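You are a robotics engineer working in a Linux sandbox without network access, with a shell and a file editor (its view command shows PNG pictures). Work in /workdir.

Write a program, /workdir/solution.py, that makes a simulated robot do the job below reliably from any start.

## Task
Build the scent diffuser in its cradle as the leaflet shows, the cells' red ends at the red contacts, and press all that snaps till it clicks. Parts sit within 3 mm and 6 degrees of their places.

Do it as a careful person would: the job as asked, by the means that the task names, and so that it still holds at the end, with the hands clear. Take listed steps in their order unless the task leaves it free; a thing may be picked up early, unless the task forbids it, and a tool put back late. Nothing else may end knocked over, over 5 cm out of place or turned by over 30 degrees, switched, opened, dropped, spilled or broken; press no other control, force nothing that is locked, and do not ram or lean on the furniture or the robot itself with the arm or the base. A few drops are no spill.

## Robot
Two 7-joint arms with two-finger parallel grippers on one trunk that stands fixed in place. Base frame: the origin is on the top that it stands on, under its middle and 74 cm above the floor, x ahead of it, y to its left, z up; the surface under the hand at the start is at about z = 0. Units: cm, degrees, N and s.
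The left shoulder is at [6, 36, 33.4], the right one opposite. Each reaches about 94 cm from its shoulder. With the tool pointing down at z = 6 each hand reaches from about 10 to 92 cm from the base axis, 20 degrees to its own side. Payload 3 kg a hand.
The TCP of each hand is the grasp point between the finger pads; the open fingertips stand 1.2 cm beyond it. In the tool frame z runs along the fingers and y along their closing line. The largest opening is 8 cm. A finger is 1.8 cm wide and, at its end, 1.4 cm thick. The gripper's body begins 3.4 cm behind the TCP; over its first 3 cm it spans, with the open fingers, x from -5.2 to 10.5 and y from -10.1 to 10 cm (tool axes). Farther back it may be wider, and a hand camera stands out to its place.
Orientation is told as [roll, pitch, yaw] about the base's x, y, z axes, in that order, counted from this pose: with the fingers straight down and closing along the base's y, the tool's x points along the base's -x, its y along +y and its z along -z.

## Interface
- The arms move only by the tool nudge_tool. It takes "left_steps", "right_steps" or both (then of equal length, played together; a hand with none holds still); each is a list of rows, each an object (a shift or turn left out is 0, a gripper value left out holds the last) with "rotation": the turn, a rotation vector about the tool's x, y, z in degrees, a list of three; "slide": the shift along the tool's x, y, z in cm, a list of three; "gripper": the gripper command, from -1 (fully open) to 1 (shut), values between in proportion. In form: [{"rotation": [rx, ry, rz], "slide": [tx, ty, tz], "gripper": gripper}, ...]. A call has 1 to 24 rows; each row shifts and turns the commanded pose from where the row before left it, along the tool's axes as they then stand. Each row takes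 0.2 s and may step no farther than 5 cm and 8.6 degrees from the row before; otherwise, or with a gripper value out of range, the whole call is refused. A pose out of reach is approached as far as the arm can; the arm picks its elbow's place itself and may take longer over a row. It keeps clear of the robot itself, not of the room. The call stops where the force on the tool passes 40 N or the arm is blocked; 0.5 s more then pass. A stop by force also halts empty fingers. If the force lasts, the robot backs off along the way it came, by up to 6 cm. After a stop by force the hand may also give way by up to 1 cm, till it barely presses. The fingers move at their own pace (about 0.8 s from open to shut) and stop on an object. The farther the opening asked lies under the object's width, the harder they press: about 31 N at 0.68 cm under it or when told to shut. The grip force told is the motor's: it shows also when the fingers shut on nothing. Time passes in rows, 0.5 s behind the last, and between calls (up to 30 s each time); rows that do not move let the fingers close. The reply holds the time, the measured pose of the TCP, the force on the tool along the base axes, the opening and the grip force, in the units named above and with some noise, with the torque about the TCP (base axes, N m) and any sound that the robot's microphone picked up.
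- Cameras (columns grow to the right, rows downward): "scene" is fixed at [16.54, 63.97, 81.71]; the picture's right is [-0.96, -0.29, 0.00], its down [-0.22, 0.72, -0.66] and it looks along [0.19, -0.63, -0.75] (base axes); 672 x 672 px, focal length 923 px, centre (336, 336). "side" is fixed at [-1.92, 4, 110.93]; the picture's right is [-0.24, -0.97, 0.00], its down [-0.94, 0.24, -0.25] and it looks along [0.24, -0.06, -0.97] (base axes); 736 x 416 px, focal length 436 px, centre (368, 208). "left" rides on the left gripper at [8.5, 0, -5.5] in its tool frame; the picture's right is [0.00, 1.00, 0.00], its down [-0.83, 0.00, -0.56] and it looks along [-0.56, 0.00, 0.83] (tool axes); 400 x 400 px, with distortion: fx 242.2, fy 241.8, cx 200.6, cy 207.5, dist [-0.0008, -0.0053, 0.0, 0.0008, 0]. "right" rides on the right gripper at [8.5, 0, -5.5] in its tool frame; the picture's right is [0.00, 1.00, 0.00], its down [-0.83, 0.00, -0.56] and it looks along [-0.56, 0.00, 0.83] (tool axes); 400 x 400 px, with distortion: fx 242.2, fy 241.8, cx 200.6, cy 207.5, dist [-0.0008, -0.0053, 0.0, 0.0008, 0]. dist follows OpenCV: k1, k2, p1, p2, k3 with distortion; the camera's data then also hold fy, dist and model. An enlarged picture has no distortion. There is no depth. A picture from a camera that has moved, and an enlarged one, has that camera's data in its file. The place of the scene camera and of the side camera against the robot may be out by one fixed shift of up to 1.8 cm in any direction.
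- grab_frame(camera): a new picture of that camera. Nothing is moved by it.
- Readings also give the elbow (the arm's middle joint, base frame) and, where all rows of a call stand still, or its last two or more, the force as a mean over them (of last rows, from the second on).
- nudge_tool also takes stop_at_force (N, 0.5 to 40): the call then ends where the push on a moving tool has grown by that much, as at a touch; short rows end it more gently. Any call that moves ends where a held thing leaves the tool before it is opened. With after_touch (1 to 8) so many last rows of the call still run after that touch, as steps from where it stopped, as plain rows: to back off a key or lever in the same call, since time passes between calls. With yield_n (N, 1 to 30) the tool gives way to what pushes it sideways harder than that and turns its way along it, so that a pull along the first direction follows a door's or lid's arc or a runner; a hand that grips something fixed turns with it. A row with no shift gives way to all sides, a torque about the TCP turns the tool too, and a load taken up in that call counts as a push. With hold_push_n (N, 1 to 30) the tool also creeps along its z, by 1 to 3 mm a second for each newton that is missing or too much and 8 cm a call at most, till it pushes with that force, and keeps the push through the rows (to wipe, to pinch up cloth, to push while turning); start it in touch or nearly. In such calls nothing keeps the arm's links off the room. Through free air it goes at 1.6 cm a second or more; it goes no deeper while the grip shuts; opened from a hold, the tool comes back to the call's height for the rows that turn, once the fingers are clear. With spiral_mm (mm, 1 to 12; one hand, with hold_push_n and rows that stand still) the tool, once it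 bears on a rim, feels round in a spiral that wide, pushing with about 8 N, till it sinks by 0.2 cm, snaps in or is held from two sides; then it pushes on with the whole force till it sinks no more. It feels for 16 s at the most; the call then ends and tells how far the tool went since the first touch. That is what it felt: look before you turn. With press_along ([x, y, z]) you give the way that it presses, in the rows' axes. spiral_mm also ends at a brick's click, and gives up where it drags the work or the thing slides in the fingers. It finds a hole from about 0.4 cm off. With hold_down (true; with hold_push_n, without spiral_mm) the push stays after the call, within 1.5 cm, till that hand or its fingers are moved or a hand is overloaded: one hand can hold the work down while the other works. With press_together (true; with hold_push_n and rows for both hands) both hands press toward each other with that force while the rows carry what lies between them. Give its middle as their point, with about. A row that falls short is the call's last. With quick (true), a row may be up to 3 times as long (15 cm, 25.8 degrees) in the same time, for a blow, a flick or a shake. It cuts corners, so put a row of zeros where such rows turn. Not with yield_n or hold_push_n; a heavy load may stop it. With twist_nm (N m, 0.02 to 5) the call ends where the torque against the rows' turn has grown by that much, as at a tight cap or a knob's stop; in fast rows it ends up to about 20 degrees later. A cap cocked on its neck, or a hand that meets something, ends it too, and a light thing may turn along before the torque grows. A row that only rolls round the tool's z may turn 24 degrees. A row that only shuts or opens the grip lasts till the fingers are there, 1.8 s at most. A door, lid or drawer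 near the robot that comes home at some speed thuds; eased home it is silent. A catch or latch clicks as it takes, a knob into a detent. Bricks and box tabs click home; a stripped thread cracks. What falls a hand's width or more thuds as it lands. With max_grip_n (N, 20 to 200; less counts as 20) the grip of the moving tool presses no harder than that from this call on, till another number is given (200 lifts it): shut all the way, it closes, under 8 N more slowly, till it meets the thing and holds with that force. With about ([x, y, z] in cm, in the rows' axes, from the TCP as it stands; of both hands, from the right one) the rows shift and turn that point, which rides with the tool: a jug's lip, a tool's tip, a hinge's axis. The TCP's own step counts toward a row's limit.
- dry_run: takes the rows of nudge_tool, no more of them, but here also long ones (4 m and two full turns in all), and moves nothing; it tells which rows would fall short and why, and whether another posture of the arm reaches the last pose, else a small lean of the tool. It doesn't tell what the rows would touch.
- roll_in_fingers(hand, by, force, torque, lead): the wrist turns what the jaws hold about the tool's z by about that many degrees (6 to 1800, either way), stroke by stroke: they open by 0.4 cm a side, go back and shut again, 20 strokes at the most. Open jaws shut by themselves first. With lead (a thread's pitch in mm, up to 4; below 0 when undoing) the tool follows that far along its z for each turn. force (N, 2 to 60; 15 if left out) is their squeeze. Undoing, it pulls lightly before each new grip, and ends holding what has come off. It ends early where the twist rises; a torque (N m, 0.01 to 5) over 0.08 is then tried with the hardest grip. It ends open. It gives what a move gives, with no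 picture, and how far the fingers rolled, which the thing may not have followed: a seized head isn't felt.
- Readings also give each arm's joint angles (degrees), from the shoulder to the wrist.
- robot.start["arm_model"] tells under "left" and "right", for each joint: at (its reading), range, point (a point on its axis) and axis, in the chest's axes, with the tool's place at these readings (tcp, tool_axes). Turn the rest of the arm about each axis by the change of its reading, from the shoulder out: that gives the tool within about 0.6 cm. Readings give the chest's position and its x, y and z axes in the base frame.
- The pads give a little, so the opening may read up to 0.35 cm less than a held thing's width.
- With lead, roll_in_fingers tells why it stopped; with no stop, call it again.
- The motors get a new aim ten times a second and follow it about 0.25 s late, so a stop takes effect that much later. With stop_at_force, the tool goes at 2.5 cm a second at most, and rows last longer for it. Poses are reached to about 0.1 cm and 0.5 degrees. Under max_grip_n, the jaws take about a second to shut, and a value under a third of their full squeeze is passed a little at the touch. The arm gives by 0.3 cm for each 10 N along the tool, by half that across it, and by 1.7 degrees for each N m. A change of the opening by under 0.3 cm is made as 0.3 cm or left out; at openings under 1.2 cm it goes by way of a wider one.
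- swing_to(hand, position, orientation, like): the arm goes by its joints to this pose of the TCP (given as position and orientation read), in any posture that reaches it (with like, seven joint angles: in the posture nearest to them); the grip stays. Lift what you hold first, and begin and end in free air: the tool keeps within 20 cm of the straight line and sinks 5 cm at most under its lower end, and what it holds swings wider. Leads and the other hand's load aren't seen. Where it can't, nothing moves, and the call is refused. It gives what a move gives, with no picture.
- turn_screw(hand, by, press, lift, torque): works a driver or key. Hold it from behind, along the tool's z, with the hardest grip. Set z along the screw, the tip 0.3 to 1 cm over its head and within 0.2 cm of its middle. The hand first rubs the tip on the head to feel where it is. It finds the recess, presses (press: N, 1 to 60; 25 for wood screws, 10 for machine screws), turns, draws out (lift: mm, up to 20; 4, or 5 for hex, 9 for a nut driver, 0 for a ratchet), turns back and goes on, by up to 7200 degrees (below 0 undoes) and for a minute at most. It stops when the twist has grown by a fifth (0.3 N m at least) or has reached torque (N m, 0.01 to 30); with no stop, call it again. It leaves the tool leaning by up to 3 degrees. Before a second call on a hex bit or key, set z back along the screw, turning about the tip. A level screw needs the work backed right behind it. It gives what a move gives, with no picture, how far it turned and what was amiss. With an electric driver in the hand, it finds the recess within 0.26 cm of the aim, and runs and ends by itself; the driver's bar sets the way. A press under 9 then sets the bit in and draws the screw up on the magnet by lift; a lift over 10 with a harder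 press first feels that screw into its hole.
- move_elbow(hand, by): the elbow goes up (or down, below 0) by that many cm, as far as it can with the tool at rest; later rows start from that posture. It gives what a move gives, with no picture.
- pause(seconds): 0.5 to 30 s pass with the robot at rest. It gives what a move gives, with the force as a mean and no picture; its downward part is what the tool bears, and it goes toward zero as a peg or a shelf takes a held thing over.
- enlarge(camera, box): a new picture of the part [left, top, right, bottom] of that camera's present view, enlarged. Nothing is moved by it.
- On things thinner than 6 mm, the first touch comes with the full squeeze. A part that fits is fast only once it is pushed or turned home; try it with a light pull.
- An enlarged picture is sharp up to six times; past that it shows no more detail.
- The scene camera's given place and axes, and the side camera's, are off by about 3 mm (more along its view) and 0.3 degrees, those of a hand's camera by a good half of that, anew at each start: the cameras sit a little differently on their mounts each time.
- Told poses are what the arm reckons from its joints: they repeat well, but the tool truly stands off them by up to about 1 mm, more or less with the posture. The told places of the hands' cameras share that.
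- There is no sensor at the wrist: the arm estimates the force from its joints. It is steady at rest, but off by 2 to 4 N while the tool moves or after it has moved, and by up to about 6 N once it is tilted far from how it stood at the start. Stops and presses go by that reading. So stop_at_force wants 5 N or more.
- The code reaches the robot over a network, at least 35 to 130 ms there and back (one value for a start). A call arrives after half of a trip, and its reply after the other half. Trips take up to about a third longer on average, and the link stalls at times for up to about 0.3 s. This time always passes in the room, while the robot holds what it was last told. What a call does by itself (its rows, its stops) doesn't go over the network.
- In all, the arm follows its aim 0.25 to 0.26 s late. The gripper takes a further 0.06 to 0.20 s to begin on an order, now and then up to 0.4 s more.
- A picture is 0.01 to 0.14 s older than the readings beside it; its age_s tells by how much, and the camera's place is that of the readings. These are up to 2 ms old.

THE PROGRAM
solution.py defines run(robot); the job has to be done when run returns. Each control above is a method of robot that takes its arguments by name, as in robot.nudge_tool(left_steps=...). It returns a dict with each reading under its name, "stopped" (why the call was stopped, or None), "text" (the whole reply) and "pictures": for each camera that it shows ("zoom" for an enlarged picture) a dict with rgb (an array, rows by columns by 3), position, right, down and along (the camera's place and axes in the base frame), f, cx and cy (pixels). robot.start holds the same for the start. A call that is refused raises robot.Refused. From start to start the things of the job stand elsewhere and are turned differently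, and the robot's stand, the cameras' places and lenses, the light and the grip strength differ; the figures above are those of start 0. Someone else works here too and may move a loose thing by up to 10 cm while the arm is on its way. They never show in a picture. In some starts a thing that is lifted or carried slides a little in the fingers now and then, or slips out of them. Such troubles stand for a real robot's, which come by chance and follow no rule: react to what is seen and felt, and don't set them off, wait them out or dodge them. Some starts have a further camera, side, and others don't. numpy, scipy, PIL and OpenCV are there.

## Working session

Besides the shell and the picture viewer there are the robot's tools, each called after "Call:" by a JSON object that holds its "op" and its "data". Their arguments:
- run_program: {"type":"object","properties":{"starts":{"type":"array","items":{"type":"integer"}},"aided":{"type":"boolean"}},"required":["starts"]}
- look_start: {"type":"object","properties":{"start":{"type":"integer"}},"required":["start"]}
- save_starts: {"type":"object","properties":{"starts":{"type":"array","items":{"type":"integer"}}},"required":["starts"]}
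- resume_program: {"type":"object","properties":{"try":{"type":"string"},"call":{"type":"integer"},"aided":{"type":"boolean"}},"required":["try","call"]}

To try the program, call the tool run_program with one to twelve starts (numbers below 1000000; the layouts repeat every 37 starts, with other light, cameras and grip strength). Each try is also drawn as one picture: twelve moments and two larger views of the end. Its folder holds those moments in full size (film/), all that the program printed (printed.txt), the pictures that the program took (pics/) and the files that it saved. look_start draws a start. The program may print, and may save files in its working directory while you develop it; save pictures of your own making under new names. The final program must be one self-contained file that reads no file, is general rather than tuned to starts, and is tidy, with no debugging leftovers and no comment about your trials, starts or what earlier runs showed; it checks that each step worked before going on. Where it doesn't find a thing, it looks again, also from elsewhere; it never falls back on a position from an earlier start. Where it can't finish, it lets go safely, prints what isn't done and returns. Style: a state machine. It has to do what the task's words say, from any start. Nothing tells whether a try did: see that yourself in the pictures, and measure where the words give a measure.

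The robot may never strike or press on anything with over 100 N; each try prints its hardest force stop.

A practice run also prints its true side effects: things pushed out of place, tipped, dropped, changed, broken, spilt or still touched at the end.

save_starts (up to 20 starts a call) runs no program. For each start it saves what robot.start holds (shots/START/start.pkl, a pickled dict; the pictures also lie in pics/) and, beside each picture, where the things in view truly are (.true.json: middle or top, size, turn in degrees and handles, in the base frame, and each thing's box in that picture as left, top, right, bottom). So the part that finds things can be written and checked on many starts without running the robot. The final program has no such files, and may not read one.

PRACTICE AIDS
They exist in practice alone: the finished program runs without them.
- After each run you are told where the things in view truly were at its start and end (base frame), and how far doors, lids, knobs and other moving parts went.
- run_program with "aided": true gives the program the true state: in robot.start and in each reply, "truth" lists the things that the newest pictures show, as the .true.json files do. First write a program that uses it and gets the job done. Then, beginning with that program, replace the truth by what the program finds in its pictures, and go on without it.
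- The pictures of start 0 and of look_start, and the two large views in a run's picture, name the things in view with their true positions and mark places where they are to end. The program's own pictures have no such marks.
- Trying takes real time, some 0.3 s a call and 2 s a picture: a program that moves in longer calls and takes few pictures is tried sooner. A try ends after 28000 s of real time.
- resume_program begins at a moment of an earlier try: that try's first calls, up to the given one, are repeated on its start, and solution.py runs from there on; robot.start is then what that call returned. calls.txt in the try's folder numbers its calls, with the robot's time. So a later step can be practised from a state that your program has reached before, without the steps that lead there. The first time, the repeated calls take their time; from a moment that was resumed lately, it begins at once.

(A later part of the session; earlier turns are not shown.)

```bash
cd /workdir && cat src/e_kit.py
```

```text
# ----------------------------------------------------------------------------
# What is known of each kind of thing, and the leaflet's steps
# ----------------------------------------------------------------------------

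LEANS = (0, -27, -22, -16, -8, 8, 15, 22, 30, 38, 46, 54)
END_OVER_END = frame((0, 0, 6.8), turn((180, 0, 0)))   # of the two tall parts, the bundle and the sleeve


@dataclass(eq=False)
class Grip:
    pose: np.ndarray  # of the tool, in the part's frame
    width: float
    final: bool       # whether the part can be put in its seat this way


def grips(point, width, yaws=(0,), slides=(0,), final=True):
    """Ways to take a part at the point: from above or leaning, and slid along x only to move it about."""
    found = []
    for yaw, lean, slide in itertools.product(yaws, LEANS, slides):
        cosine, sine = polar(1.0, lean)
        lift = FINGERTIP * (cosine - 1) + FINGER_WIDTH / 2 * abs(sine)
        pose = frame(np.add(point, (slide, 0, lift)), tool_axes(yaw, lean))
        found.append(Grip(pose, width, final and -16 <= lean <= 30 and slide == 0))
    return found


def side_grips(width):
    """Ways to take a tall part from its side: near an end to stand it up or lay it down, in the middle to move it."""
    return [Grip(end @ frame((0, 0, height), tool_axes(0, lean)), width, False)
            for end in (np.eye(4), END_OVER_END) for height, lean in [(5.6, -44), (5.6, -36), (3.4, -90), (3.4, -70)]]


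def standing_or_lying(radius):
    return np.eye(4), frame((-3.4, 0, radius), LYING)


def lies(pose):
    """Whether a part in this pose is on its side."""
    return abs(pose[2, 2]) < 0.7


@dataclass(eq=False)
class Kind:
    name: str
    shape: Shape
    colour: str
    period: float = 0                         # the turn about z that leaves it the same; 0 where it is round
    grips: list = field(default_factory=list)
    marks: tuple = ()                         # patches that tell it apart: colour, middle, radius
    rests: tuple = (np.eye(4),)               # the ways in which it may lie on the table
    squashed: float = 0                       # the width of a soft part in the grip
    grip_force: float = 200

    @cached_property
    def height(self):
        return self.shape.skin[:, 2].max()

    @cached_property
    def twins(self):
        """The moves that leave the part as it was."""
        return np.array([flat(yaw=yaw) for yaw in np.arange(0, 360, self.period or 15)])


ALONG, ACROSS, FIFTHS = (0, 180), (90, 270), (0, 18, 36, 54)
CRADLE = Kind("cradle", cradle_shape(), "white", 180, marks=[("dark", (a * 9.17, 0, 1.2), 0.25) for a in SIDES])
RACK = Kind("cell rack", rack_shape(), "white", 180,
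            marks=[("dark", (a * 2.4, b * 1.6, 0.8), 0.25) for a in SIDES for b in SIDES])
CHASSIS = Kind("chassis", chassis_shape(), "grey", 360, grips((-0.5, 0, 1.35), 5.8, ALONG, (0, -4.5, 5.5)),
               marks=[("red", (-2.92, b * 1.1, 2.0), 0.4) for b in SIDES])
FAN = Kind("fan", fan_shape(), "dark", 90, grips((0, 0, 1.4), 4.0), marks=[("white", (0, 0, 1.0), 0.45)])
RETAINER = Kind("fan retainer", button_shape(0.6, 0.9), "orange", 0, grips((0, 0, 1.4), 1.2))
BOARD = Kind("circuit board", board_shape(), "green", 360, grips((0, 0.45, 1.55), 1.36, ACROSS) + grips((0, -0.128, 1.5), 3.22, ALONG, final=False),
             marks=[("pale", (0, 0.8, 1.16), 0.55)] + [("neutral", (a * 1.1, -1.3, 0.9), 0.35) for a in SIDES])
CELL = Kind("cell", cell_shape(), "lime", 360,
            grips((0, 0, 1.65), 1.42, ALONG, np.arange(-4, 5) / 2) + grips((0, 0, 1.5), 5.0, ACROSS, final=False),
            marks=[("red", (1.8, 0, 1.1), 0.4)])
COVER = Kind("cover", cover_shape(), "white", 360, grips((0, 0, 2.4), 5.8, ALONG, (0, -5, 5)),
             marks=[("not white", (-5.6, 0, 2.9), 1.7)])
HATCH = Kind("battery hatch", hatch_shape(), "teal", 180,
             grips((0, 0, 2.03), 1.19) + grips((0, 0, 2.03), 2.7, (90,)), marks=[("teal", (0, 0, 1.6), 1.2)])
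RED_CAP = Kind("red key cap", button_shape(0.7, 1.1), "red", 0, grips((0, 0, 1.4), 1.4))
GREEN_CAP = Kind("green key cap", button_shape(0.7, 1.1), "green", 0, grips((0, 0, 1.4), 1.4))
KNOB = Kind("speed knob", knob_shape(), "dark", 0, grips((0, 0, 1.5), 1.85))
FILTER = Kind("filter pad", filter_shape(), "dark", 0, grips((0, 0, 1.7), 4.0), marks=[("dark", (0, 0, 0.9), 0.6)],
              squashed=2.8, grip_force=20)
CUP = Kind("turret cup", cup_shape(), "teal", 72, grips((0, 0, 1.7), 5.5, FIFTHS))
BUNDLE = Kind("tube bundle", bundle_shape(), "pale", 72, grips((0, 0, 6.4), 3.96, (90, 126)) + side_grips(3.96),
              marks=[("pale", (0, 0, 6.8), 1.6)], rests=standing_or_lying(1.97))
SLEEVE = Kind("clear sleeve", sleeve_shape(), "hazy", 0, grips((0, 0, 6.0), 5.52) + side_grips(5.52),
              rests=standing_or_lying(2.762), grip_force=20)
VENT_CAP = Kind("vent cap", vent_cap_shape(), "white", 72, grips((0, 0, 2.0), 5.53, FIFTHS))


@dataclass(eq=False)
class Step:
    kind: Kind
    seat: tuple           # in the chassis' frame
    depth: float          # how far the part goes in
    snaps: bool = True
    straddle: float = 0   # the opening at which the fingertips bear on the part
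    let_go: float = 0     # how far above the seat the fingers run out of room


LEAFLET = [
    Step(CHASSIS, (0, 0, 0), 0.7, snaps=False),
    Step(FAN, (TURRET_X, 0, 1.4), 1.6, snaps=False),
    Step(RETAINER, (TURRET_X + 1.6, 1.6, 2.4), 0.6),
    Step(RETAINER, (TURRET_X - 1.6, -1.6, 2.4), 0.6),
    Step(BOARD, (0, 0, 1.9), 0.7, snaps=False),
    Step(CELL, (-5.6, 1.1, 1.5), 1.4),
    Step(CELL, (-5.6, -1.1, 1.5), 1.4, let_go=1.05),
    Step(COVER, (0, 0, 0.8), 3.9, straddle=3.6),
    Step(HATCH, (-5.6, 0, 3.3), 0.5),
    Step(RED_CAP, (1.1, -1.3, 3.9), 0.8),
    Step(GREEN_CAP, (-1.1, -1.3, 3.9), 0.8),
    Step(KNOB, (0, 0.8, 3.9), 0.9),
    Step(FILTER, (TURRET_X, 0, 3.7), 0.5, snaps=False),
    Step(CUP, (TURRET_X, 0, 3.7), 0.9, straddle=3.6),
    Step(BUNDLE, (TURRET_X, 0, 4.88), 2.3, snaps=False),
    Step(SLEEVE, (TURRET_X, 0, 5.6), 6.1, straddle=4.2),
    Step(VENT_CAP, (TURRET_X, 0, 11.83), 0.7),
]
CRADLE_FLOOR, COVER_TOP = 0.6, 2.9

# The sleeve's ends look alike, but the vent cap snaps into only one. So the cap is tried lightly on the standing sleeve.
TRIAL = Step(VENT_CAP, (0, 0, 6.1), 0.7)
PLUG_LENGTH = 0.6     # from the cap on the sleeve's rim down to its seat
CATCH_HEIGHT = 0.11   # how far above its seat it rests on the catch


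@dataclass(eq=False)
class Thing:
    kind: Kind
    pose: np.ndarray
    rating: float = 1.0

    def points(self):
        return carry(self.pose, self.kind.shape.skin)

    def upright(self):
        return self.pose[2, 2] > 0.9

    def body(self):
        return self.kind.shape, self.pose
```

```bash
cd /workdir && cat src/h_planning.py src/g_bench.py
```

```text
# ----------------------------------------------------------------------------
# Choosing grips, places and ways
# ----------------------------------------------------------------------------

FINGER_PLAY = 0.7       # how much wider than a part the fingers open round it
STAGING_COST = 5.0      # of putting a part down on the way and taking it anew
LEANING_COST = 1.5      # of seating a part with the tool not upright
AWKWARD = 4.0           # the cost from which a pickup counts as hard
CARRYING_HEIGHT = 4.2   # of whatever is lowest on the hand
WAISTS = [(0, 99), (38, 99), (38, 62), (38, 54), (38, 46), (36, 38)]   # distances from the shoulder on a way
FRONTS = (-99, 26, 34)                                                 # and how far ahead of the trunk it keeps


@dataclass
class Nudge:
    """How far the tool may stand off a grip, since the closing fingers draw the part into it."""
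    aside: float = 0
    skew: float = 0
    play: float = FINGER_PLAY
    lift: float = 0

    def cost(self):
        return abs(self.aside) / 2 + abs(self.skew) / 15 + 3 * (FINGER_PLAY - self.play) + 10 * self.lift

    def opening(self, width):
        cosine, sine = polar(1.0, abs(self.skew))
        return (width + 1.5 * FINGER_WIDTH * sine) / cosine + 2 * abs(self.aside) + self.play

    def applied(self, tools):
        turned = flat(yaw=self.skew) @ tools
        turned[..., 3] = tools[..., 3]
        return raised(turned @ flat(y=self.aside), self.lift)


PLAIN = [Nudge()]
NARROW = PLAIN + [Nudge(play=0.4)]
NUDGES = NARROW + [Nudge(aside, skew) for aside in range(-3, 4) for skew in range(-24, 25, 8) if aside or skew]
SHALLOW = [Nudge(nudge.aside, nudge.skew, nudge.play, 0.3) for nudge in NUDGES]


@dataclass
class Pickup:
    cost: float
    hand: Hand
    thing: Thing
    twin: np.ndarray
    grip: Grip
    nudge: Nudge

    def origin(self):
        return self.thing.pose @ self.twin

    def tool(self):
        return self.nudge.applied(self.origin() @ self.grip.pose)

    def opening(self):
        return self.nudge.opening(self.grip.width)


@dataclass
class Destination:
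    cost: float = np.inf
    pose: np.ndarray = None   # on the table, or for a seat the twin of it
    seat: bool = False


def effort(hand, tools, lift=5.0):
    """The cost of working at these tool poses and above them."""
    strain = np.maximum(hand.strain(tools), hand.strain(raised(tools, lift)))
    level, down = np.abs(tools[..., 2, 1]) < 0.3, -tools[..., 2, 2]
    cost = strain ** 2 / 2 + 4 * strain ** 16 + 4 * (1 - down) + hand.reluctance(tools)
    return np.where((strain < 1) & level & (down > 0.55), cost, np.inf)


def tightness(near, tool, opening, least=0.1):
    """The cost of having little room at this tool pose."""
    boxes = hand_boxes(min(opening, WIDE_OPEN))
    corners = lowest_corners(boxes, tool)
    if corners[FINGERS].min() < -0.05 or corners[PALM].min() < 0.7:
        return np.inf
    gap = near.gap(boxes, tool) - least
    return np.inf if gap < 0 else 0.1 * max(0, 2 - gap) ** 2 + 5 * max(0, 1 - gap / 0.4) ** 2


def cheapest(options, default=None):
    return min((option for option in options if option and np.isfinite(option.cost)), key=lambda option: option.cost, default=default)


class Planner:
    """Plans one step of the leaflet for the bench as it is now."""

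    def __init__(self, bench, hands, step):
        self.bench, self.hands, self.step, self.kind = bench, hands, step, step.kind
        self.twins = self.kind.twins
        if self.kind is SLEEVE and not bench.sleeve_trials:
            self.twins = np.vstack([self.twins, END_OVER_END @ self.twins])
        self.seatings = {}

    def pickups(self, thing, usable, nudges=PLAIN, doubt=ROOM_DOUBT):
        """For each of the usable hands and grips the best way to take the thing."""
        near, own = self.bench.surroundings([thing.pose[:3, 3]], thing, doubt), thing.points()
        nudges = nudges[:len(NARROW)] if props_under(thing, self.bench.fixtures) else nudges
        for hand, grip in usable:
            fitting = [nudge for nudge in nudges if nudge.opening(grip.width) < WIDE_OPEN]
            tools = np.array([nudge.applied(thing.pose @ self.twins @ grip.pose) for nudge in fitting])
            costs, best = effort(hand, tools) + [[nudge.cost()] for nudge in fitting], None
            for n, k in zip(*np.unravel_index(np.argsort(costs, axis=None), costs.shape)):
                if costs[n, k] >= (best.cost if best else np.inf):
                    break
                cost = costs[n, k] + tightness(near, tools[n, k], fitting[n].opening(grip.width))
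                if np.isfinite(cost) and fitting[n].aside:
                    cost += tightness(near, tools[n, k], grip.width) / 2
                if np.isfinite(cost) and gap_between(hand_boxes(grip.width)[PALM], tools[n, k], own) > 0.3:
                    best = cheapest([best, Pickup(cost, hand, thing, self.twins[k], grip, fitting[n])])
            if best:
                yield best

    def seating(self, hand, grip):
        """The best twin of the seat for a part that is held so."""
        if (hand, grip) not in self.seatings:
            seat = raised(self.bench.seat(self.step), self.step.let_go)
            tools, near = seat @ self.kind.twins @ grip.pose, self.bench.surroundings([seat[:3, 3]])
            costs, best = effort(hand, tools, self.step.depth + 4) + (0 if grip.final else np.inf), np.inf
            costs += (angle_between(grip.pose[:3, 2], -UP) > 1) * LEANING_COST
            for k in np.argsort(costs):
                costs[k] += tightness(near, tools[k], grip.width + FINGER_PLAY, -0.25) / 2 if costs[k] < best else np.inf
                best = min(best, costs[k])
            self.seatings[hand, grip] = Destination(best, self.kind.twins[costs.argmin()], True)
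        return self.seatings[hand, grip]

    def onward(self, pose):
        """The hands and grips that get a part on from lying like this, each with what it costs after the pickup."""
        everything = list(itertools.product(self.hands, self.kind.grips))
        if pose[2, 2] > 0.9:
            costs = {(hand, grip): self.seating(hand, grip).cost for hand, grip in everything}
            return {way: cost for way, cost in costs.items() if cost < min(costs.values()) + 3}
        return {(hand, grip): STAGING_COST + 2 for hand, grip in everything if -0.9 < grip.pose[2, 2] < -0.55 and not grip.final}

    def free_poses(self, rest):
        """Poses on the table with room round the part, and that room."""
        room = self.bench.room
        free = np.pad(room.bare[1:-1, 1:-1], 1)
        for thing in self.bench.placed() + self.bench.fixtures + self.bench.loose:
            column, row, _ = np.round(carry(inverse(room.grid.pose), thing.points()) / room.grid.cell).astype(int).T
            free[row.clip(0, free.shape[0] - 1), column.clip(0, free.shape[1] - 1)] = False
        space = ndimage.distance_transform_edt(free) * room.grid.cell
        rows, columns = np.nonzero(space[::7, ::7] > 3)
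        places = np.array([flat(*place) for place in room.grid.places(7 * rows, 7 * columns)])
        poses = (places[:, None] @ np.array([flat(yaw=yaw) @ rest for yaw in range(0, 360, 20)])).reshape(-1, 4, 4)
        foot = self.kind.shape.skin[::len(self.kind.shape.skin) // 40 + 1]
        margin = room.grid.values_at(space, foot @ poses[:, :3, :3].transpose(0, 2, 1) + poses[:, None, :3, 3]).min(1)
        return poses[margin > 2], margin[margin > 2]

    @cached_property
    def spots(self):
        """Free poses on the table, with a first guess of the cost of going on from each."""
        found = []
        for rest in self.kind.rests:
            poses, margin = self.free_poses(rest)
            guess = np.full(len(poses), np.inf)
            twins = self.kind.twins[::1 if self.kind.period else 3] if rest[2, 2] > 0.9 else [np.eye(4)]
            for ((hand, grip), cost), twin in itertools.product(self.onward(rest).items(), twins):
                guess = np.minimum(guess, effort(hand, poses @ (twin @ grip.pose)) + cost)
            found.append((poses, guess + 3 / margin))
        return [np.concatenate(column) for column in zip(*found)]

    def staging(self, hand, grip, origin):
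        """The best place to put the part down so that it can be taken anew."""
        poses, guess = self.spots
        costs = guess + effort(hand, poses @ grip.pose) + 0.015 * np.linalg.norm(poses[:, :3, 3] - origin, axis=1)
        best = Destination()
        for _ in range(200):
            k = costs.argmin()
            if STAGING_COST + costs[k] >= best.cost:
                break
            near = self.bench.surroundings([poses[k, :3, 3]])
            cost = STAGING_COST + costs[k] + tightness(near, poses[k] @ grip.pose, grip.width + 2, least=0.4)
            if cost < best.cost:
                onward = self.onward(poses[k])
                again = [pickup.cost + onward[pickup.hand, pickup.grip] for pickup in self.pickups(Thing(self.kind, poses[k]), onward)]
                cost += max(0, min(again, default=np.inf) - guess[k])
                best = cheapest([best, Destination(cost, poses[k])], best)
            costs[np.abs(poses - poses[k]).max((1, 2)) < 0.7] = np.inf
        return best

    def destination(self, hand, grip, origin, ceiling=np.inf):
        seating = self.seating(hand, grip)
        if min(seating.cost, ceiling) < STAGING_COST + 1:
            return seating
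        return cheapest([seating, self.staging(hand, grip, origin)], seating)

    def best_of(self, options, at_work):
        """The pickup that costs least with all that has to follow it."""
        best, least = None, np.inf
        for pickup in sorted(options, key=lambda pickup: pickup.cost + min(self.seating(pickup.hand, pickup.grip).cost, 6)):
            cost = pickup.cost + 0.3 * (pickup.hand is not at_work)
            if cost < least:
                cost += self.destination(pickup.hand, pickup.grip, pickup.thing.pose[:3, 3], least - cost).cost
            if cost < least:
                best, least = pickup, cost
        return best

    def best_pickup(self, at_work):
        """Nudges are tried where no plain grip is easy; the last resort is a way that may brush the room."""
        things, everything = self.bench.all_of(self.kind), list(itertools.product(self.hands, self.kind.grips))
        for nudges, doubt in [(PLAIN, ROOM_DOUBT), (NUDGES, ROOM_DOUBT), (SHALLOW, ROOM_DOUBT), (NUDGES, -0.9)]:
            best = self.best_of([pickup for thing in things for pickup in self.pickups(thing, everything, nudges, doubt)], at_work)
            if best and (best.cost < AWKWARD or nudges is not PLAIN):
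                return best
        return None


def ways(bench, hand, goal, boxes, floor):
    """Clear ways to the goal, the lowest first. Each is a list of legs: up, in, round the shoulder, out and down."""
    a, b = hand.round_shoulder(hand.pose), hand.round_shoulder(goal)
    near = bench.surroundings([(max(FRONTS), goal[1, 3], 0)] + [pose[:3, 3] for pose in [hand.pose, *hand.arc(a, b)]])
    short = apart(hand.pose, goal)[0] < 3
    floor = min(a[2], b[2]) if short else floor - min(lowest_corners(boxes, pose).min() - pose[2, 3] for pose in (hand.pose, goal))
    options = {}
    for front, waist in itertools.product(FRONTS, WAISTS):
        hubs = [hand.round_shoulder(flat(x=max(0, front - pose[0, 3])) @ pose) for pose in (hand.pose, goal)]
        detour = 0
        for hub, pose in zip(hubs, (hand.pose, goal)):
            hub[0] = np.clip(hub[0], *waist)
            detour += apart(hand.pose_at(*hub), pose)[0]
        for height in max(floor, min(a[2], b[2])) + np.arange(0, 40, 2.5):
            tops = np.array([a, *hubs, b])
            tops[:, 2] = np.maximum(tops[:, 2], height)
            options[round(height + 0.15 * detour, 3)] = [a, *tops, b]
    margin = min(1.5, *(near.gap(boxes, pose) for pose in (hand.pose, goal))) - 0.1
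    for cost in sorted(options):
        legs = [hand.arc(start, end) for start, end in itertools.pairwise(options[cost]) if np.abs(end - start).max() > 0.01]
        poses = [hand.pose] + sum(legs, [])
        if hand.strain(np.array(poses[1:] or poses)).max() > max(1.02, hand.strain(hand.pose)):
            continue
        if all(near.gap(boxes, pose) > margin for pose in poses_between(poses)):
            yield legs


def poses_between(corners):
    for start, end in itertools.pairwise(corners):
        count = int(np.ceil((apart(start, end) / (2.0, 10.0)).max()))
        yield from (shifted(start, step_between(start, end) * (k + 1) / count) for k in range(count))

# ----------------------------------------------------------------------------
# Where everything is, and how much room the hand has
# ----------------------------------------------------------------------------

LEAFLET_SLOPE = 2.14
ROOM_DOUBT = 0.5   # the room is known less exactly than the things, so it counts as this much nearer
TRUNK = Group((Shape().post(5.2, (0, 7)).box((-8, 7), both(2.8), (7, 10.7)), np.eye(4)),
              (Shape().lathe([(2, 0), (5, 36)]), frame((0, 0, 10), turn((0, -12, 0))))).skin[::2]
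PEDESTAL = Shape().lathe([(8.3, 0), (8.3, 13), (6.6, 17), (6.6, 30)]).skin[::4]   # as far as the robot keeps off an arm's foot


def run_sums(values, inside):
    """Along each row, the sum of the values since the row last was not inside."""
    total = np.cumsum(values, axis=1)
    return total - np.maximum.accumulate(np.where(inside, 0, total), axis=1)


class Room:
    """The table, and as points whatever stands on or behind it besides the known things."""

    def __init__(self, finder, things, hands):
        self.finder = finder
        self.masks = [self.open_table(picture, bits, things) for picture, bits in zip(finder.pictures, finder.bits)]
        self.grid = self.table_grid()
        self.bare = self.seen_through(self.grid, 0)
        cells = self.grid.all_places()
        under_robot = np.any([np.linalg.norm(cells[..., :2] - hand.shoulder[:2], axis=2) < 24 for hand in hands], axis=0)
        under_robot |= np.linalg.norm(cells[..., :2], axis=2) < 15
        heights = self.heights(ndimage.binary_opening(~self.bare & ~under_robot, np.ones((2, 2))))
        heights[:, -1] = 60
        lowest = ndimage.minimum_filter(heights, 3)
        layers = [cells[::2][((heights >= z) & (lowest <= z))[::2]] + z * UP for z in range(1, 61)]
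        self.points = np.vstack([TRUNK, *(PEDESTAL + hand.shoulder * (1, 1, 0) for hand in hands), *layers])
        del self.finder, self.masks

    @staticmethod
    def open_table(picture, bits, things):
        mask = ((bits & BITS["table"]) > 0).astype(np.uint8)
        for thing in things:
            pixels, depth = picture.project(thing.points())
            if depth.min() > 5:
                cv2.fillConvexPoly(mask, outline(pixels), 1, shift=4)
                cv2.polylines(mask, [outline(pixels)], True, 1, int(1.4 * picture.f / depth.mean()) + 1, shift=4)
        return mask

    def seen_through(self, grid, z):
        return np.any([grid.lay(mask, picture, z) for picture, mask in zip(self.finder.pictures, self.masks)], axis=0)

    def table_grid(self):
        """A grid over the table top whose rows run away from the robot."""
        wide = Grid(flat(-60, -160), (200, 320), 0.5)
        labels, _ = ndimage.label(ndimage.binary_opening(self.seen_through(wide, 0), iterations=3))
        table = wide.places(*np.nonzero(labels == np.bincount(labels[labels > 0]).argmax()))
        middle, size, angle = cv2.minAreaRect(table[:, :2].astype(np.float32))
        size = np.array(size[::-1] if round(angle / 90) % 2 else size) - 3
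        return Grid(flat(*middle, 0, wrapped(angle, 90)) @ flat(*(-size / 2)), size, 0.5)

    def heights(self, solid):
        """A leaflet leans back from its foot, a carton rises straight; neither is where the table shows through."""
        behind = run_sums(solid, solid) * self.grid.cell
        brown = np.sum([self.grid.lay(bits & BITS["orange"], picture, 0) > 0
                        for picture, bits in zip(self.finder.pictures, self.finder.bits)], axis=0) > 0
        carton = run_sums(brown & (behind < 2), solid) > 1
        limit = ndimage.maximum_filter(np.where(carton, np.inf, LEAFLET_SLOPE * behind), (3, 1))
        heights = np.zeros(solid.shape)
        for z in range(29):
            solid = solid & (limit > z) & ~self.seen_through(self.grid, z)
            heights += solid
        return heights


def gap_between(boxes, pose, points):
    """The least distance, up to 3 cm, of the points from the boxes that ride with the pose; below 0 inside one."""
    local = carry(inverse(pose), points)
    local = local[((local > boxes[:, 0].min(0) - 3) & (local < boxes[:, 1].max(0) + 3)).all(1)]
    outside = np.maximum(boxes[:, 0] - local[:, None], local[:, None] - boxes[:, 1])
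    distance = np.linalg.norm(np.maximum(outside, 0), axis=2) + np.minimum(outside.max(2), 0)
    return float(distance.min(initial=3.0))


def lowest_corners(boxes, pose):
    return pose[2, 3] + (boxes * pose[2, :3]).min(1).sum(1)


class Bench:
    """The loose parts, the fixtures, and the work with what is built so far."""

    def __init__(self):
        self.room, self.work, self.loose, self.fixtures = None, None, [], []
        self.built = [Thing(CRADLE, flat(z=-CRADLE_FLOOR))]
        self.first_room = None
        self.missed = []          # things that a close look did not find at their places
        self.sleeve_trials = []   # for each end of the sleeve that was tried, how high the cap rested on it

    def note(self, found, room):
        """Takes in what a survey has found."""
        self.first_room, self.room, self.sleeve_trials = self.first_room or room, room, []
        self.loose = [thing for thing in found if thing.kind not in (CRADLE, RACK)]
        self.fixtures = [thing for thing in found if thing.kind is RACK] or self.fixtures
        for thing in found:
            if thing.kind is CRADLE:
                self.work = flat(*thing.pose[:2, 3], CRADLE_FLOOR, wrapped(heading(thing.pose[:3, 0]) + 90, 180) - 90)

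    def sleeve_needs_trial(self):
        trials = self.sleeve_trials
        settled = len(trials) > 1 or any(height > CATCH_HEIGHT / 2 for height in trials)
        return not settled and any(thing.upright() for thing in self.all_of(SLEEVE))

    def note_trial(self, height):
        """The sleeve stands on its head if the cap sank past where the catch would be, or deeper than at the other end."""
        if height < (self.sleeve_trials or [CATCH_HEIGHT / 2])[0]:
            sleeve = self.all_of(SLEEVE)[0]
            sleeve.pose = sleeve.pose @ END_OVER_END
        self.sleeve_trials.append(height)

    def all_of(self, kind):
        return [thing for thing in self.loose if thing.kind is kind]

    def seat(self, step):
        return (self.all_of(SLEEVE)[0].pose if step is TRIAL else self.work) @ flat(*step.seat)

    def assembly(self):
        return Group(*(thing.body() for thing in self.built))

    def placed(self):
        return [Thing(thing.kind, self.work @ thing.pose) for thing in self.built]

    def surroundings(self, places, but=None, doubt=ROOM_DOUBT):
        """What is near these places, for telling gaps: the room's points and those of the things."""
        things = [thing.points() for thing in self.placed() + self.fixtures + self.loose if thing is not but]
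        low, high = np.min(places, axis=0)[:2] - 28, np.max(places, axis=0)[:2] + 28
        return Surroundings(*(points[((points[:, :2] > low) & (points[:, :2] < high)).all(1)]
                              for points in (self.room.points, np.vstack(things))), doubt)


@dataclass
class Surroundings:
    room: np.ndarray
    things: np.ndarray
    doubt: float

    @cached_property
    def tall(self):
        return self.things[self.things[:, 2] > 4.5][::3]

    def gap(self, boxes, pose):
        low = lowest_corners(boxes, pose).min() - 3
        room, things = (points[points[:, 2] > low] for points in (self.room, self.things))
        return min(gap_between(boxes, pose, room) - self.doubt, gap_between(boxes, pose, things),
                   gap_between(WRIST_SWEEP, pose, self.tall) - self.doubt)
```

```bash
cd /workdir && cat src/d_hand.py && grep -n "def filter_shape" -A22 src/b_shapes.py && cat dev/hooks.py
```

```text
# ----------------------------------------------------------------------------
# One arm with its gripper and camera
# ----------------------------------------------------------------------------

CAMERA_MOUNT = frame((8.5, 0, -5.5), turn((0, -34.216, 0)) @ turn((0, 0, 90)))
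FINGERTIP, FINGER_WIDTH, WIDE_OPEN = 1.2, 1.8, 8.0
FINGER_EDGES = [((0.872, 0.913, -0.499), (0.826, 0.924, 0.999)), ((0.85, 0.785, -0.501), (-0.85, 0.786, -0.492)),
                ((0.738, 0.101, 1.107), (0.748, 0.8, 1.122)), ((-0.858, 0.05, -0.481), (-0.865, 0.699, -0.495))]
CAMERA_BOX = np.array([(3.0, -2.2, -9.5), (10.6, 2.2, -4.5)])
FINGERS, PALM = slice(0, 6), slice(6, 11)  # among the hand's boxes
WRIST_LENGTH, WRIST_OFFSET = 20.7, 8.8
WRIST_SWEEP = np.array([[(-15, -8, -27), (15, 8, -14.7)], [(-8, -15, -27), (8, 15, -14.7)]])   # at any roll
EASY_POSTURE = (-32, 0, 135, 0, 77, 0)      # the joints after the first, with the tool pointing down


def finger_edges(opening):
    shape = Shape(0.05)
    for side, ends in itertools.product(SIDES, FINGER_EDGES):
        shape.line(*[(x, side * (opening / 2 + y), z) for x, y, z in ends], margin=0.08)
    return shape


def hand_shape(opening):
    """The gripper as boxes in the tool frame."""
    shape, gap = Shape(), opening / 2
    for side in SIDES:
        shape.block(both(FINGER_WIDTH / 2), (side * gap, side * (gap + 1.45)), (-0.6, FINGERTIP))
        shape.block(both(1.0), (side * (gap + 0.8), side * (gap + 2.1)), (-1.8, -0.6))
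        shape.block(both(1.1), (side * (gap + 1.2), side * (gap + 2.65)), (-3.4, -1.8))
    shape.block(both(2.2), both(10.3), (-4.2, -3.4)).block(both(3.2), both(10.3), (-10.5, -4.2))
    shape.block((-5.2, -3.0), both(2.2), (-9.6, -5.4)).block(both(6.0), both(6.0), (-28.0, -10.5))
    return shape


@cache
def hand_boxes(opening):
    return np.array(hand_shape(opening).boxes + [CAMERA_BOX])


def tool_axes(yaw, lean=0.0):
    """Fingers down, then leaned about their closing line; a lean above 0 lifts the camera."""
    return turn((0, 0, yaw)) @ turn((0, lean, 0)) @ POINTING_DOWN


def tool_yaw(pose):
    return heading(pose[:3, 1]) - 90


def rows_along(start, poses, pace, twist=8.0):
    rows = []
    for end in poses:
        step = step_between(start, end)
        count = int(np.ceil(max(np.linalg.norm(step[:3]) / pace, np.linalg.norm(step[3:]) / twist, 1e-3)))
        for k in range(count):
            axes = shifted(start, step * k / count)[:3, :3]
            rows.append({"slide": (step[:3] @ axes / count).tolist(), "rotation": (step[3:] @ axes / count).tolist()})
        start = end
    return rows


def apart(a, b):
    """Distance and angle between two poses."""
    return np.linalg.norm(step_between(a, b).reshape(2, 3), axis=1)


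class Hand:
    def __init__(self, robot, side):
        self.robot, self.side, self.mount = robot, side, CAMERA_MOUNT
        self.shoulder = np.array(robot.start["chest position"]) + robot.start["arm_model"][side]["point"][0]
        self.outward = np.sign(self.shoulder[1])
        self.sense = robot.start["arm_model"][side]["axis"][0][2]
        self.roll_middle = -45.0 * self.outward
        self.clicked, self.dropped, self.shunned = False, False, []
        self.read(robot.start)
        self.lens = robot.start["pictures"][side]
        self.camera_shift = self.lens["position"] - (self.pose @ CAMERA_MOUNT)[:3, 3]

    def read(self, reply):
        axes = Rotation.from_euler("xyz", reply[f"{self.side}_orientation"], degrees=True).as_matrix()
        self.pose = frame(reply[f"{self.side}_position"], axes @ POINTING_DOWN)
        self.opening = reply[f"{self.side}_gripper_width"]
        self.clicked |= any(word in str(reply.get("heard")) for word in ("snap", "click"))
        self.dropped |= "left the tool" in str(reply.get("stopped"))
        self.reply = reply
        return reply

    # Moving

    def send(self, rows, **options):
        """Plays the rows; tells whether they all ran."""
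        for first in range(0, len(rows), 24):
            if self.read(self.robot.nudge_tool(**{f"{self.side}_steps": rows[first:first + 24]}, **options))["stopped"]:
                return False
        return True

    def follow(self, poses, pace=4.0, **options):
        return self.send(rows_along(self.pose, poses, pace), **options)

    def reach(self, pose, pace=2.0, within=0.025):
        """Goes to the pose and takes out what the joints' friction leaves."""
        for _ in range(4):
            if not self.follow([pose], pace) or (apart(self.pose, pose) < (within, 10 * within)).all():
                break
        return (apart(self.pose, pose) < (0.3, 2.0)).all()

    def rise(self, by, pace=1.5):
        return self.follow([raised(self.pose, by)], pace)

    def swing_high(self, pose):
        """A move well above everything on the table."""
        return self.follow(self.arc(self.round_shoulder(self.pose), self.round_shoulder(pose)), 4.8)

    def push(self, force, rows=6, **options):
        """Pushes straight down, however the tool leans."""
        return self.send([{}] * rows, hold_push_n=force, press_along=(-self.pose[2, :3]).tolist(), **options)

    def open_to(self, opening, **options):
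        return self.send([{"gripper": float(np.clip(1 - 2 * opening / WIDE_OPEN, -1, 1))}], **options)

    def rest(self, seconds=0.5):
        self.read(self.robot.pause(seconds=seconds))

    def move_elbow(self, by):
        self.read(self.robot.move_elbow(hand=self.side, by=by))

    def unwind(self, pose):
        """Brings the arm back to its easy posture, at a pose high in free air."""
        easy = np.array([self.sense * heading(pose[:2, 3] - self.shoulder[:2]), *EASY_POSTURE])
        if np.abs(self.reply[f"{self.side}_joint angles"] - easy).max() > 35 or apart(self.pose, pose)[0] > 3:
            orientation = Rotation.from_matrix(pose[:3, :3] @ POINTING_DOWN).as_euler("xyz", degrees=True)
            self.read(self.robot.swing_to(hand=self.side, position=pose[:3, 3].tolist(),
                                          orientation=orientation.tolist(), like=easy.tolist()))

    # Reach

    def can_follow(self, poses):
        rows = rows_along(self.pose, poses, 400, 170)
        return f"{self.side} hand would fall short" not in self.robot.dry_run(**{f"{self.side}_steps": rows})

    def strain(self, poses):
        """How near these tool poses are to the limits, at 1, that the reach, the wrist's roll and the other arm set."""
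        x, y, z, place = np.moveaxis(poses[..., :3, :], -1, 0)
        away = place - WRIST_LENGTH * z - self.shoulder
        ahead, aside, axial = ((away * axis).sum(-1) for axis in (x, y, z))
        distance = np.hypot(axial, np.hypot(ahead, aside) - WRIST_OFFSET)
        roll = wrapped(np.degrees(np.arctan2(-aside, -ahead)) - self.roll_middle)
        bearing = np.arctan2(*(place - self.shoulder).T[1::-1]).T
        twist = wrapped(np.degrees(np.arctan2(-y[..., 0], y[..., 1]) - bearing) - self.roll_middle)
        other_arm = np.hypot(away[..., 0], away[..., 1] + 2 * self.shoulder[1])
        return np.max([(46 - distance) / 26, (distance - 46) / 25, np.abs(roll) / 150, np.abs(twist) / 157,
                       (46 - other_arm) / 24], axis=0)

    def reluctance(self, poses):
        """The cost of trying these tool poses again, or poses near those that have failed."""
        cost = 0
        for pose in self.shunned:
            shift = np.linalg.norm(poses[..., :3, 3] - pose[:3, 3], axis=-1)
            angle = np.degrees(np.linalg.norm(poses[..., :3, :3] - pose[:3, :3], axis=(-2, -1)) / np.sqrt(2))
            cost = cost + np.where((shift < 0.7) & (angle < 5), np.inf, 3.0 * ((shift < 3) & (angle < 20)))
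        return cost

    def wrist_height(self, pose):
        """How high the forearm would end at this tool pose, with the wrist rolled as it is now."""
        roll = self.reply[f"{self.side}_joint angles"][6]
        return carry(pose, (*polar(WRIST_OFFSET, roll), -WRIST_LENGTH))[2]

    def round_shoulder(self, pose):
        """Distance and bearing from the shoulder, height, the wrist's roll and the tool's lean."""
        away = pose[:2, 3] - self.shoulder[:2]
        roll = self.roll_middle + wrapped(tool_yaw(pose) - heading(away) - self.roll_middle)
        lean = turn_of(turn((0, 0, -tool_yaw(pose))) @ pose[:3, :3] @ POINTING_DOWN)
        return np.r_[np.linalg.norm(away), heading(away), pose[2, 3], roll, lean]

    def pose_at(self, distance, bearing, z, roll=0.0, *lean):
        axes = turn((0, 0, bearing + roll)) @ turn(lean or (0, 0, 0)) @ POINTING_DOWN
        return frame((*(self.shoulder[:2] + polar(distance, bearing)), z), axes)

    def arc(self, a, b):
        """Poses that swing round the shoulder between two places told as by round_shoulder."""
        count = int(np.ceil(max(abs(b[1] - a[1]) / 15, abs(b[3] - a[3]) / 30, 1)))
        return [self.pose_at(*(a + (b - a) * share)) for share in np.linspace(0, 1, count + 1)[1:]]

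    # Seeing

    def body(self):
        return hand_shape(self.opening), self.pose

    def enlarge(self, corner, side):
        box = [int(pixel) for pixel in (*corner, *np.add(corner, side))]
        data = self.robot.enlarge(camera=self.side, box=box)["pictures"]["zoom"]
        axes = Rotation.from_matrix(np.c_[data["right"], data["down"], data["along"]]).as_matrix()
        pose = frame(data["position"] - self.camera_shift, axes) @ inverse(CAMERA_MOUNT) @ self.mount
        return Picture(data, pose, self.body())

    def quarters(self):
        half = len(self.lens["rgb"]) // 2
        return [self.enlarge(corner, half) for corner in itertools.product((0, half), repeat=2)]

    def photograph(self, points, margin=0.3, tiles=2):
        """Enlarged pictures, at most tiles by tiles, of as many of the points as the camera sees."""
        view = Picture(self.lens, self.pose @ self.mount, self.body())
        pixels, depth = view.project(points)
        seen = view.shows(pixels) & (depth > 2)
        if not seen.any():
            return []
        pixels, border = pixels[seen], margin * view.f / np.median(depth[seen])
        low, high = np.maximum(pixels.min(0) - border, 0), np.minimum(pixels.max(0) + border, view.size)
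        side = int(np.ceil(max((high - low).max() / tiles, view.size[0] / 6)))
        if (high - low).max() < view.size[0] / 3.5:
            side = max(side, int(np.ceil((high - low).max())))
        counts = np.ceil((high - low) / side - 1e-6).astype(int)
        pictures = []
        for cell in itertools.product(*map(range, counts)):
            corner = np.clip(np.round((low + high) / 2 + (cell - counts / 2) * side), 0, view.size - side)
            if (np.abs(pixels - corner - side / 2) < side / 2 + border / 2).all(1).any():
                pictures.append(self.enlarge(corner, side))
        return pictures

    def calibrate(self):
        """Finds how the camera sits on its mount from where it sees the fingers."""
        edges, along = finger_edges(self.opening), self.pose[:3, :3] @ self.mount[:3, 2]
        points = carry(self.pose, edges.points)
        pictures = [picture for side in SIDES for picture in self.photograph(points[side * edges.points[:, 1] > 0], 0.5, 1)]
        cov = spread([0.1] * 3, [0.12] * 3)
        cov[:3, :3] += np.outer(along, along) * 0.04
        fit = fit_shape(edges, self.pose, cov, pictures)
        if fit.support > 0.45:
            self.mount = inverse(fit.pose) @ self.pose @ self.mount
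        return fit.support > 0.45
100:def filter_shape(opening=8.0):
101-    """The soft pad, between fingers that are this far open along its y."""
102-    shape = Shape(0.12).lathe([(0, 0), (1.85, 0), (1.97, 0.12), (1.97, 0.78), (1.85, 0.9), (0, 0.9)], rims=(2, 3, 4))
103-    share = (opening + 0.16) / 3.94
104-    if share < 1:
105-        stretch, half = (share ** -0.5, share, 1), opening / 2
106-        shape.points, shape.tangents = shape.points * stretch, unit(shape.tangents * stretch)
107-        shape.cones, shape.flanks = [(0, 0, half, 0, half, 0.9), (0, 0, half, 0.9, 0, 0.9)], []
108-    return shape
109-
110-
111-def cup_shape():
112-    profile = [(0, 0), (2.75, 0), (2.75, 1.89), (2.45, 1.89), (2.45, 3.15), (2.355, 3.29), (2.25, 3.29),
113-               (2.146, 3.13), (2.146, 1.7), (0, 1.7)]
114-    shape = Shape(0.15).lathe(profile, rims=range(1, 8))
115-    for k in range(5):
116-        shape.arc(0.645, 1.89, polar(1.13, 72 * k)).arc(0.34, 1.89, polar(1.13, 72 * k))
117-    return shape
118-
119-
120-def bundle_shape():
121-    shape = Shape(0.1).arc(2.07, 3.78).arc(2.07, 4.09)
122-    shape.cones += [(0, 0, 1.8, 0.6, 1.8, 5.87), (0, 0, 1.95, 5.87, 1.95, 6.8), (0, 0, 1.95, 6.8, 0, 6.8)]
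# development instrumentation, appended to the sources
import time,pickle,sys,os
np.set_printoptions(precision=2,suppress=True,linewidth=220)
LOG=open('log.txt','w',buffering=1); G={'n':0,'shot':0,'t':0,'quiet':0}
def log(*a): print(*a,file=LOG)
def draw(pic,bodies,blockers):
    im=np.clip(pic.rgb[:,:,::-1]*1.3,0,255).astype(np.uint8).copy()
    for sh,po in bodies:
        u=pic.project(visible_edges(sh,po,pic.eye,blockers)[0])[0]
        for q in u[pic.shows(u)]: cv2.circle(im,(int(q[0]*16),int(q[1]*16)),12,(0,255,255),-1,cv2.LINE_AA,4)
    return im
def pack(p): return dict(rgb=cv2.imencode('.png',p.rgb)[1],f=p.f,cx=p.centre[0]+.5,cy=p.centre[1]+.5,pose=p.pose,tool=p.hand[1],side='',opening=2*abs(p.hand[0].boxes[0][:,1]).min())
TN={'diffuser chassis':'chassis','small fan':'fan','battery cell':'cell','diffuser cover':'cover','scented tube bundle':'tube bundle'}
SEEN={}
def tr(t): return f"{np.array(t['centre'])} y{t.get('yaw')} t{t.get('tilt')}"
def watch(r,call):
    b=G.get('b'); T=r.get('truth')
    if not T or not b: return
    h=b.hand; names={}
    for t in T: names.setdefault(TN.get(t['name'],t['name']),[]).append(t)
    G['truth']=names; mine=None
    if h and h.side+'_position' in r: h.read(r)
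    if h and b.todo and b.held is not None and b.step.kind.name in names:
        mine=min(names[b.step.kind.name],key=lambda t:np.linalg.norm(t['centre']-h.pose[:3,3]))
        loc=carry(inverse(h.pose),mine['centre'])
        if call=='nudge_tool':
            if G.get('loc') is not None and np.linalg.norm(loc-G['loc'])>.24: log(f"     ~ slid #{G['n']} t{G['t']:.1f} (held {G['t']-G['t0']:.1f}s) {G['state']} {G['loc']} -> {loc} {tr(mine)} w{h.opening} tcp{h.pose[:3,3]}"); G['loc']=loc
            if G.get('loc') is None: G['loc']=loc; G['t0']=G['t']
    elif b.held is None: G['loc']=None
    for n,ts in names.items():
        if n in('stock box','wedge cap','parts tray') or n not in [s.kind.name for s in LEAFLET]+['diffuser cradle','cradle','cell rack','leaflet']: continue
        old=SEEN.setdefault(n,[])
        for t in ts:
            if 'centre' not in t: continue
            c=np.array(t['centre']); full=len(old)>=(2 if n in('cell','fan retainer') else 1)
            d=[np.linalg.norm(c-o['centre']) for o in old]
            if not full and min(d,default=9)>1: old.append(t); continue
            k=int(np.argmin(d))
            if t is mine: k=int(np.argmin([np.linalg.norm(h.pose[:3,3]-o['centre'])-99*o.get('mine',0) for o in old])); old[k]=dict(t,mine=1)
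            elif old[k].get('mine'): old[k]=t
            elif d[k]>.45: log(f"     ~ moved #{G['n']} {G['state']} {n} {tr(old[k])} -> {tr(t)}"); old[k]=t
def told(b,name,at):
    ts=G.get('truth',{}).get(name)
    if not ts: return ''
    t=min(ts,key=lambda t:np.linalg.norm(t['centre']-at))
    return f"{carry(inverse(b.bench.work),t['centre'])} y{wrapped(t['yaw']-heading(b.bench.work[:3,0])):.0f} t{t['tilt']}"
def dump(b):
    B=b.bench; L=lambda ts:[(t.kind.name,t.pose) for t in ts]; R=B.room
    pickle.dump(dict(todo=len(b.todo),trials=B.sleeve_trials,work=B.work,loose=L(B.loose),fixtures=L(B.fixtures),built=L(B.built),room=(R.grid.pose,R.grid.cell,R.grid.size,R.bare,R.points.astype(np.float32)),hand=b.hand and b.hand.side,
        hands=[{k:v for k,v in vars(h).items() if k not in('robot','reply')} for h in b.hands],start={k:START[k] for k in('chest position','arm_model')}),open(f"state_{G['n']}.pkl",'wb'))
def restore(robot,path):
    D=min((pickle.load(open('/workdir/'+p.replace('/workdir/',''),'rb')) for p in path.split(',')),key=lambda D:sum(np.linalg.norm(h['pose'][:3,3]-robot.start[h['side']+'_position']) for h in D['hands'])); K={k.name:k for k in globals().values() if isinstance(k,Kind)}; L=lambda ts:[Thing(K[n],p) for n,p in ts]
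    r=Rec(robot); r.start=dict(robot.pause(seconds=.5),**D['start'],pictures={h['side']:h['lens'] for h in D['hands']}); START.update(D['start']); b=Builder(r); B=b.bench
    for h,d in zip(b.hands,D['hands']): vars(h).update(d); h.read(r.start); b.hand=h if h.side==D['hand'] else b.hand
    b.todo=b.todo[17-D['todo']:]; B.work,B.loose,B.fixtures,B.built=D['work'],L(D['loose']),L(D['fixtures']),L(D['built'])
    B.sleeve_trials=D.get('trials',[]); R=B.room=Room.__new__(Room); R.grid=Grid.__new__(Grid); R.grid.pose,R.grid.cell,R.grid.size,R.bare,R.points=D['room']; B.first_room=R
    return b
START={}
class Rec:
    def __init__(s,robot): s._r=robot; s.start=robot.start; s.Refused=robot.Refused
    def __getattr__(s,k):
        f=getattr(s._r,k)
        def g(**a):
            G['n']+=1; r=f(**a); G['t']=r.get('time_s',G['t'])
            extra={k:v for k,v in r.items() if not(k.startswith(('left_','right_','chest','left ','right ')) or k in('text','pictures','truth','time_s','stopped','stops so far','hardest press of base, trunk or arm so far','taken','elbow','head pan, tilt') or 'times; it has' in k or k.startswith('stopped in'))}
            if k=='dry_run':
                if 'fall short' in r['text']: log('     dry',len(list(a.values())[0]),r['text'].split('short: ')[1].split('; no clear')[0][:120])
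            elif r['stopped'] or extra or 'hold_push_n' in a:
                b=G.get('b'); h=b and b.hand; ex=''
                if h and k=='nudge_tool':
                    h.read(r); ex=f"F{np.array(r[h.side+'_wrist_force'])} w{h.opening}"
                    if b.seat is not None and b.held is not None and G['state']=='insert': ex+=f" off{(h.pose@b.held)[:3,3]-b.seat[:3,3]}"
                    elif G['state']=='press': ex+=f" z{h.pose[2,3]-b.seat[2,3]:.2f}"
                st=(r['stopped'] or '').split(';')[0].replace('the force on the tool changed by as much as was asked','touch').replace('stopped in ','')
                log('     #',G['n'],'push %g'%a['hold_push_n'] if 'hold_push_n' in a else '',st[:120],str(extra)[:200] if extra else '',ex)
            if G.get('trace') and G['b'].hand and k in('nudge_tool','move_elbow','swing_to'): s_=G['b'].hand.side; log('       >',G['n'],k[:5],sys._getframe(3).f_code.co_name,np.array(r[s_+'_position']),np.array(r[s_+'_orientation']).round().astype(int),np.array(r[s_+'_joint angles']).round().astype(int))
            watch(r,k)
            return r
        return g
_fit=fit_shape
def fit_shape(shape,pose,cov,pictures,blockers=()):
    F=_fit(shape,pose,cov,pictures,blockers)
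    F.args=(shape,pose,cov,pictures,blockers)
    fr=sys._getframe(1)
    if fr.f_code.co_name!='<genexpr>' and fr.f_code.co_name!='fit_propped': report(F,fr.f_code.co_name)
    return F
_best=best_fit
def best_fit(fits,lead=0.0):
    fits=list(fits); F=_best(fits,lead); who=sys._getframe(1).f_code.co_name
    if who!='fit_resting': report(F,who,f" #{[f is F for f in fits].index(True)} of {np.array([f.support for f in fits])}" if F is not fits[0] or F.support<.45 else '')
    return F
def report(F,who,more=''):
    shape,pose,cov,pictures,blockers=F.args
    if G['state'] not in('survey',):
        G['shot']+=1; b=G['b']; tag=f"{G['shot']:03d}_{b.step.kind.name.split()[-1] if b.todo else 'end'}_{G['state']}_{who.split('_')[-1].strip('<>')}"
        d=step_between(pose,F.pose)
        if 'held' in who: d=(d.reshape(2,3)@b.hand.pose[:3,:3]).ravel()
        log(f"    {tag} s{F.support:.2f} n{F.count} p{len(pictures)} d{d}{more}")
        if pictures:
            ims=[draw(p,[(shape,F.pose)],blockers) for p in pictures]; c=min(3,len(ims)); ims+=[0*ims[0]]*(-len(ims)%c)
            cv2.imwrite(f'f{tag}.jpg',np.vstack([np.hstack(ims[i:i+c]) for i in range(0,len(ims),c)]))
            pickle.dump((pose,cov,F.pose,F.support,[pack(p) for p in pictures],[(getattr(sh,'name',None),po) for sh,po in blockers],[(t.kind.name,t.pose) for t in b.bench.built]),open(f'f{tag}.pkl','wb'))
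_find=Finder.find
def find(self,kinds,*more):
    t0=time.process_time(); found=_find(self,kinds,*more); k=len([f for f in os.listdir('.') if f.startswith('survey')])
    pickle.dump([[pack(p) for p in self.pictures[i:i+4]] for i in range(0,len(self.pictures),4)],open('survey.pkl' if not k else f'survey{k}.pkl','wb'))
    pickle.dump([(t.kind.name,t.pose) for t in found],open(f'found{k}.pkl','wb'))
    log(f'  found {len(found)}/{len(kinds)} in {time.process_time()-t0:.0f}s',' '.join(f"{t.kind.name.split()[-1]}({t.pose[0,3]:.0f},{t.pose[1,3]:.0f}){t.rating:.2f}" for t in found))
    return found
Finder.find=find
def run(robot):
    START.update(robot.start); b=G['b']=restore(robot,RESUME) if RESUME else Builder(Rec(robot)); state=b.plan if RESUME else b.prepare; t0=time.time(); last=None
    if 'patch' in globals(): state=patch(b) or state
    while state:
        G['state']=state.__name__
        if b.todo and b.todo[0] is not last: last=b.todo[0]; log(f'== step {17-len(b.todo)} {last.kind.name} call {G["n"]} t {G["t"]:.0f} real {time.time()-t0:.0f}')
        try:
            name=state.__name__; kn=b.step.kind.name
            if name=='plan': dump(b)
            state=state()
            if name in('check','set_down'): log('    TRUE',kn,told(b,kn,b.hand.pose[:3,3]),'clicked' if b.hand.clicked else '')
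            if name=='plan' and state==b.approach: p=b.pickup; T=p.tool(); log(f'  plan {b.step.kind.name.split()[-1]} {p.hand.side} cost {p.cost:.1f} at {T[:3,3]} yaw {tool_yaw(T):.0f} lean {angle_between(T[:3,2],-UP):.0f} final {p.grip.final} call {G["n"]}')
            if name=='try_on': log('    TRIAL',np.round(b.bench.sleeve_trials,3).tolist(),told(b,'clear sleeve',b.hand.pose[:3,3]))
            if name=='carry': d=b.destination; log(f'  carry cost {d.cost:.1f}','seat' if d.seat else f'stage {d.pose[:3,3]}',b.hand.reply[b.hand.side+'_joint angles'])
        except Exception as m:
            if not isinstance(m,(Mishap,robot.Refused)): import traceback; log('  !! CRASH',traceback.format_exc())
            log(f'  !! {G["state"]}: {m} call {G["n"]} t {G["t"]:.0f}',b.hand and (b.hand.pose[:3,3],b.hand.opening,b.hand.reply[b.hand.side+'_joint angles'])); 
            state=b.after(m)
    log(f'END todo {len(b.todo)} call {G["n"]} t {G["t"]:.0f} real {time.time()-t0:.0f}')
    import resource; log('cpu',time.process_time(),'MB',resource.getrusage(0).ru_maxrss//1024)
```

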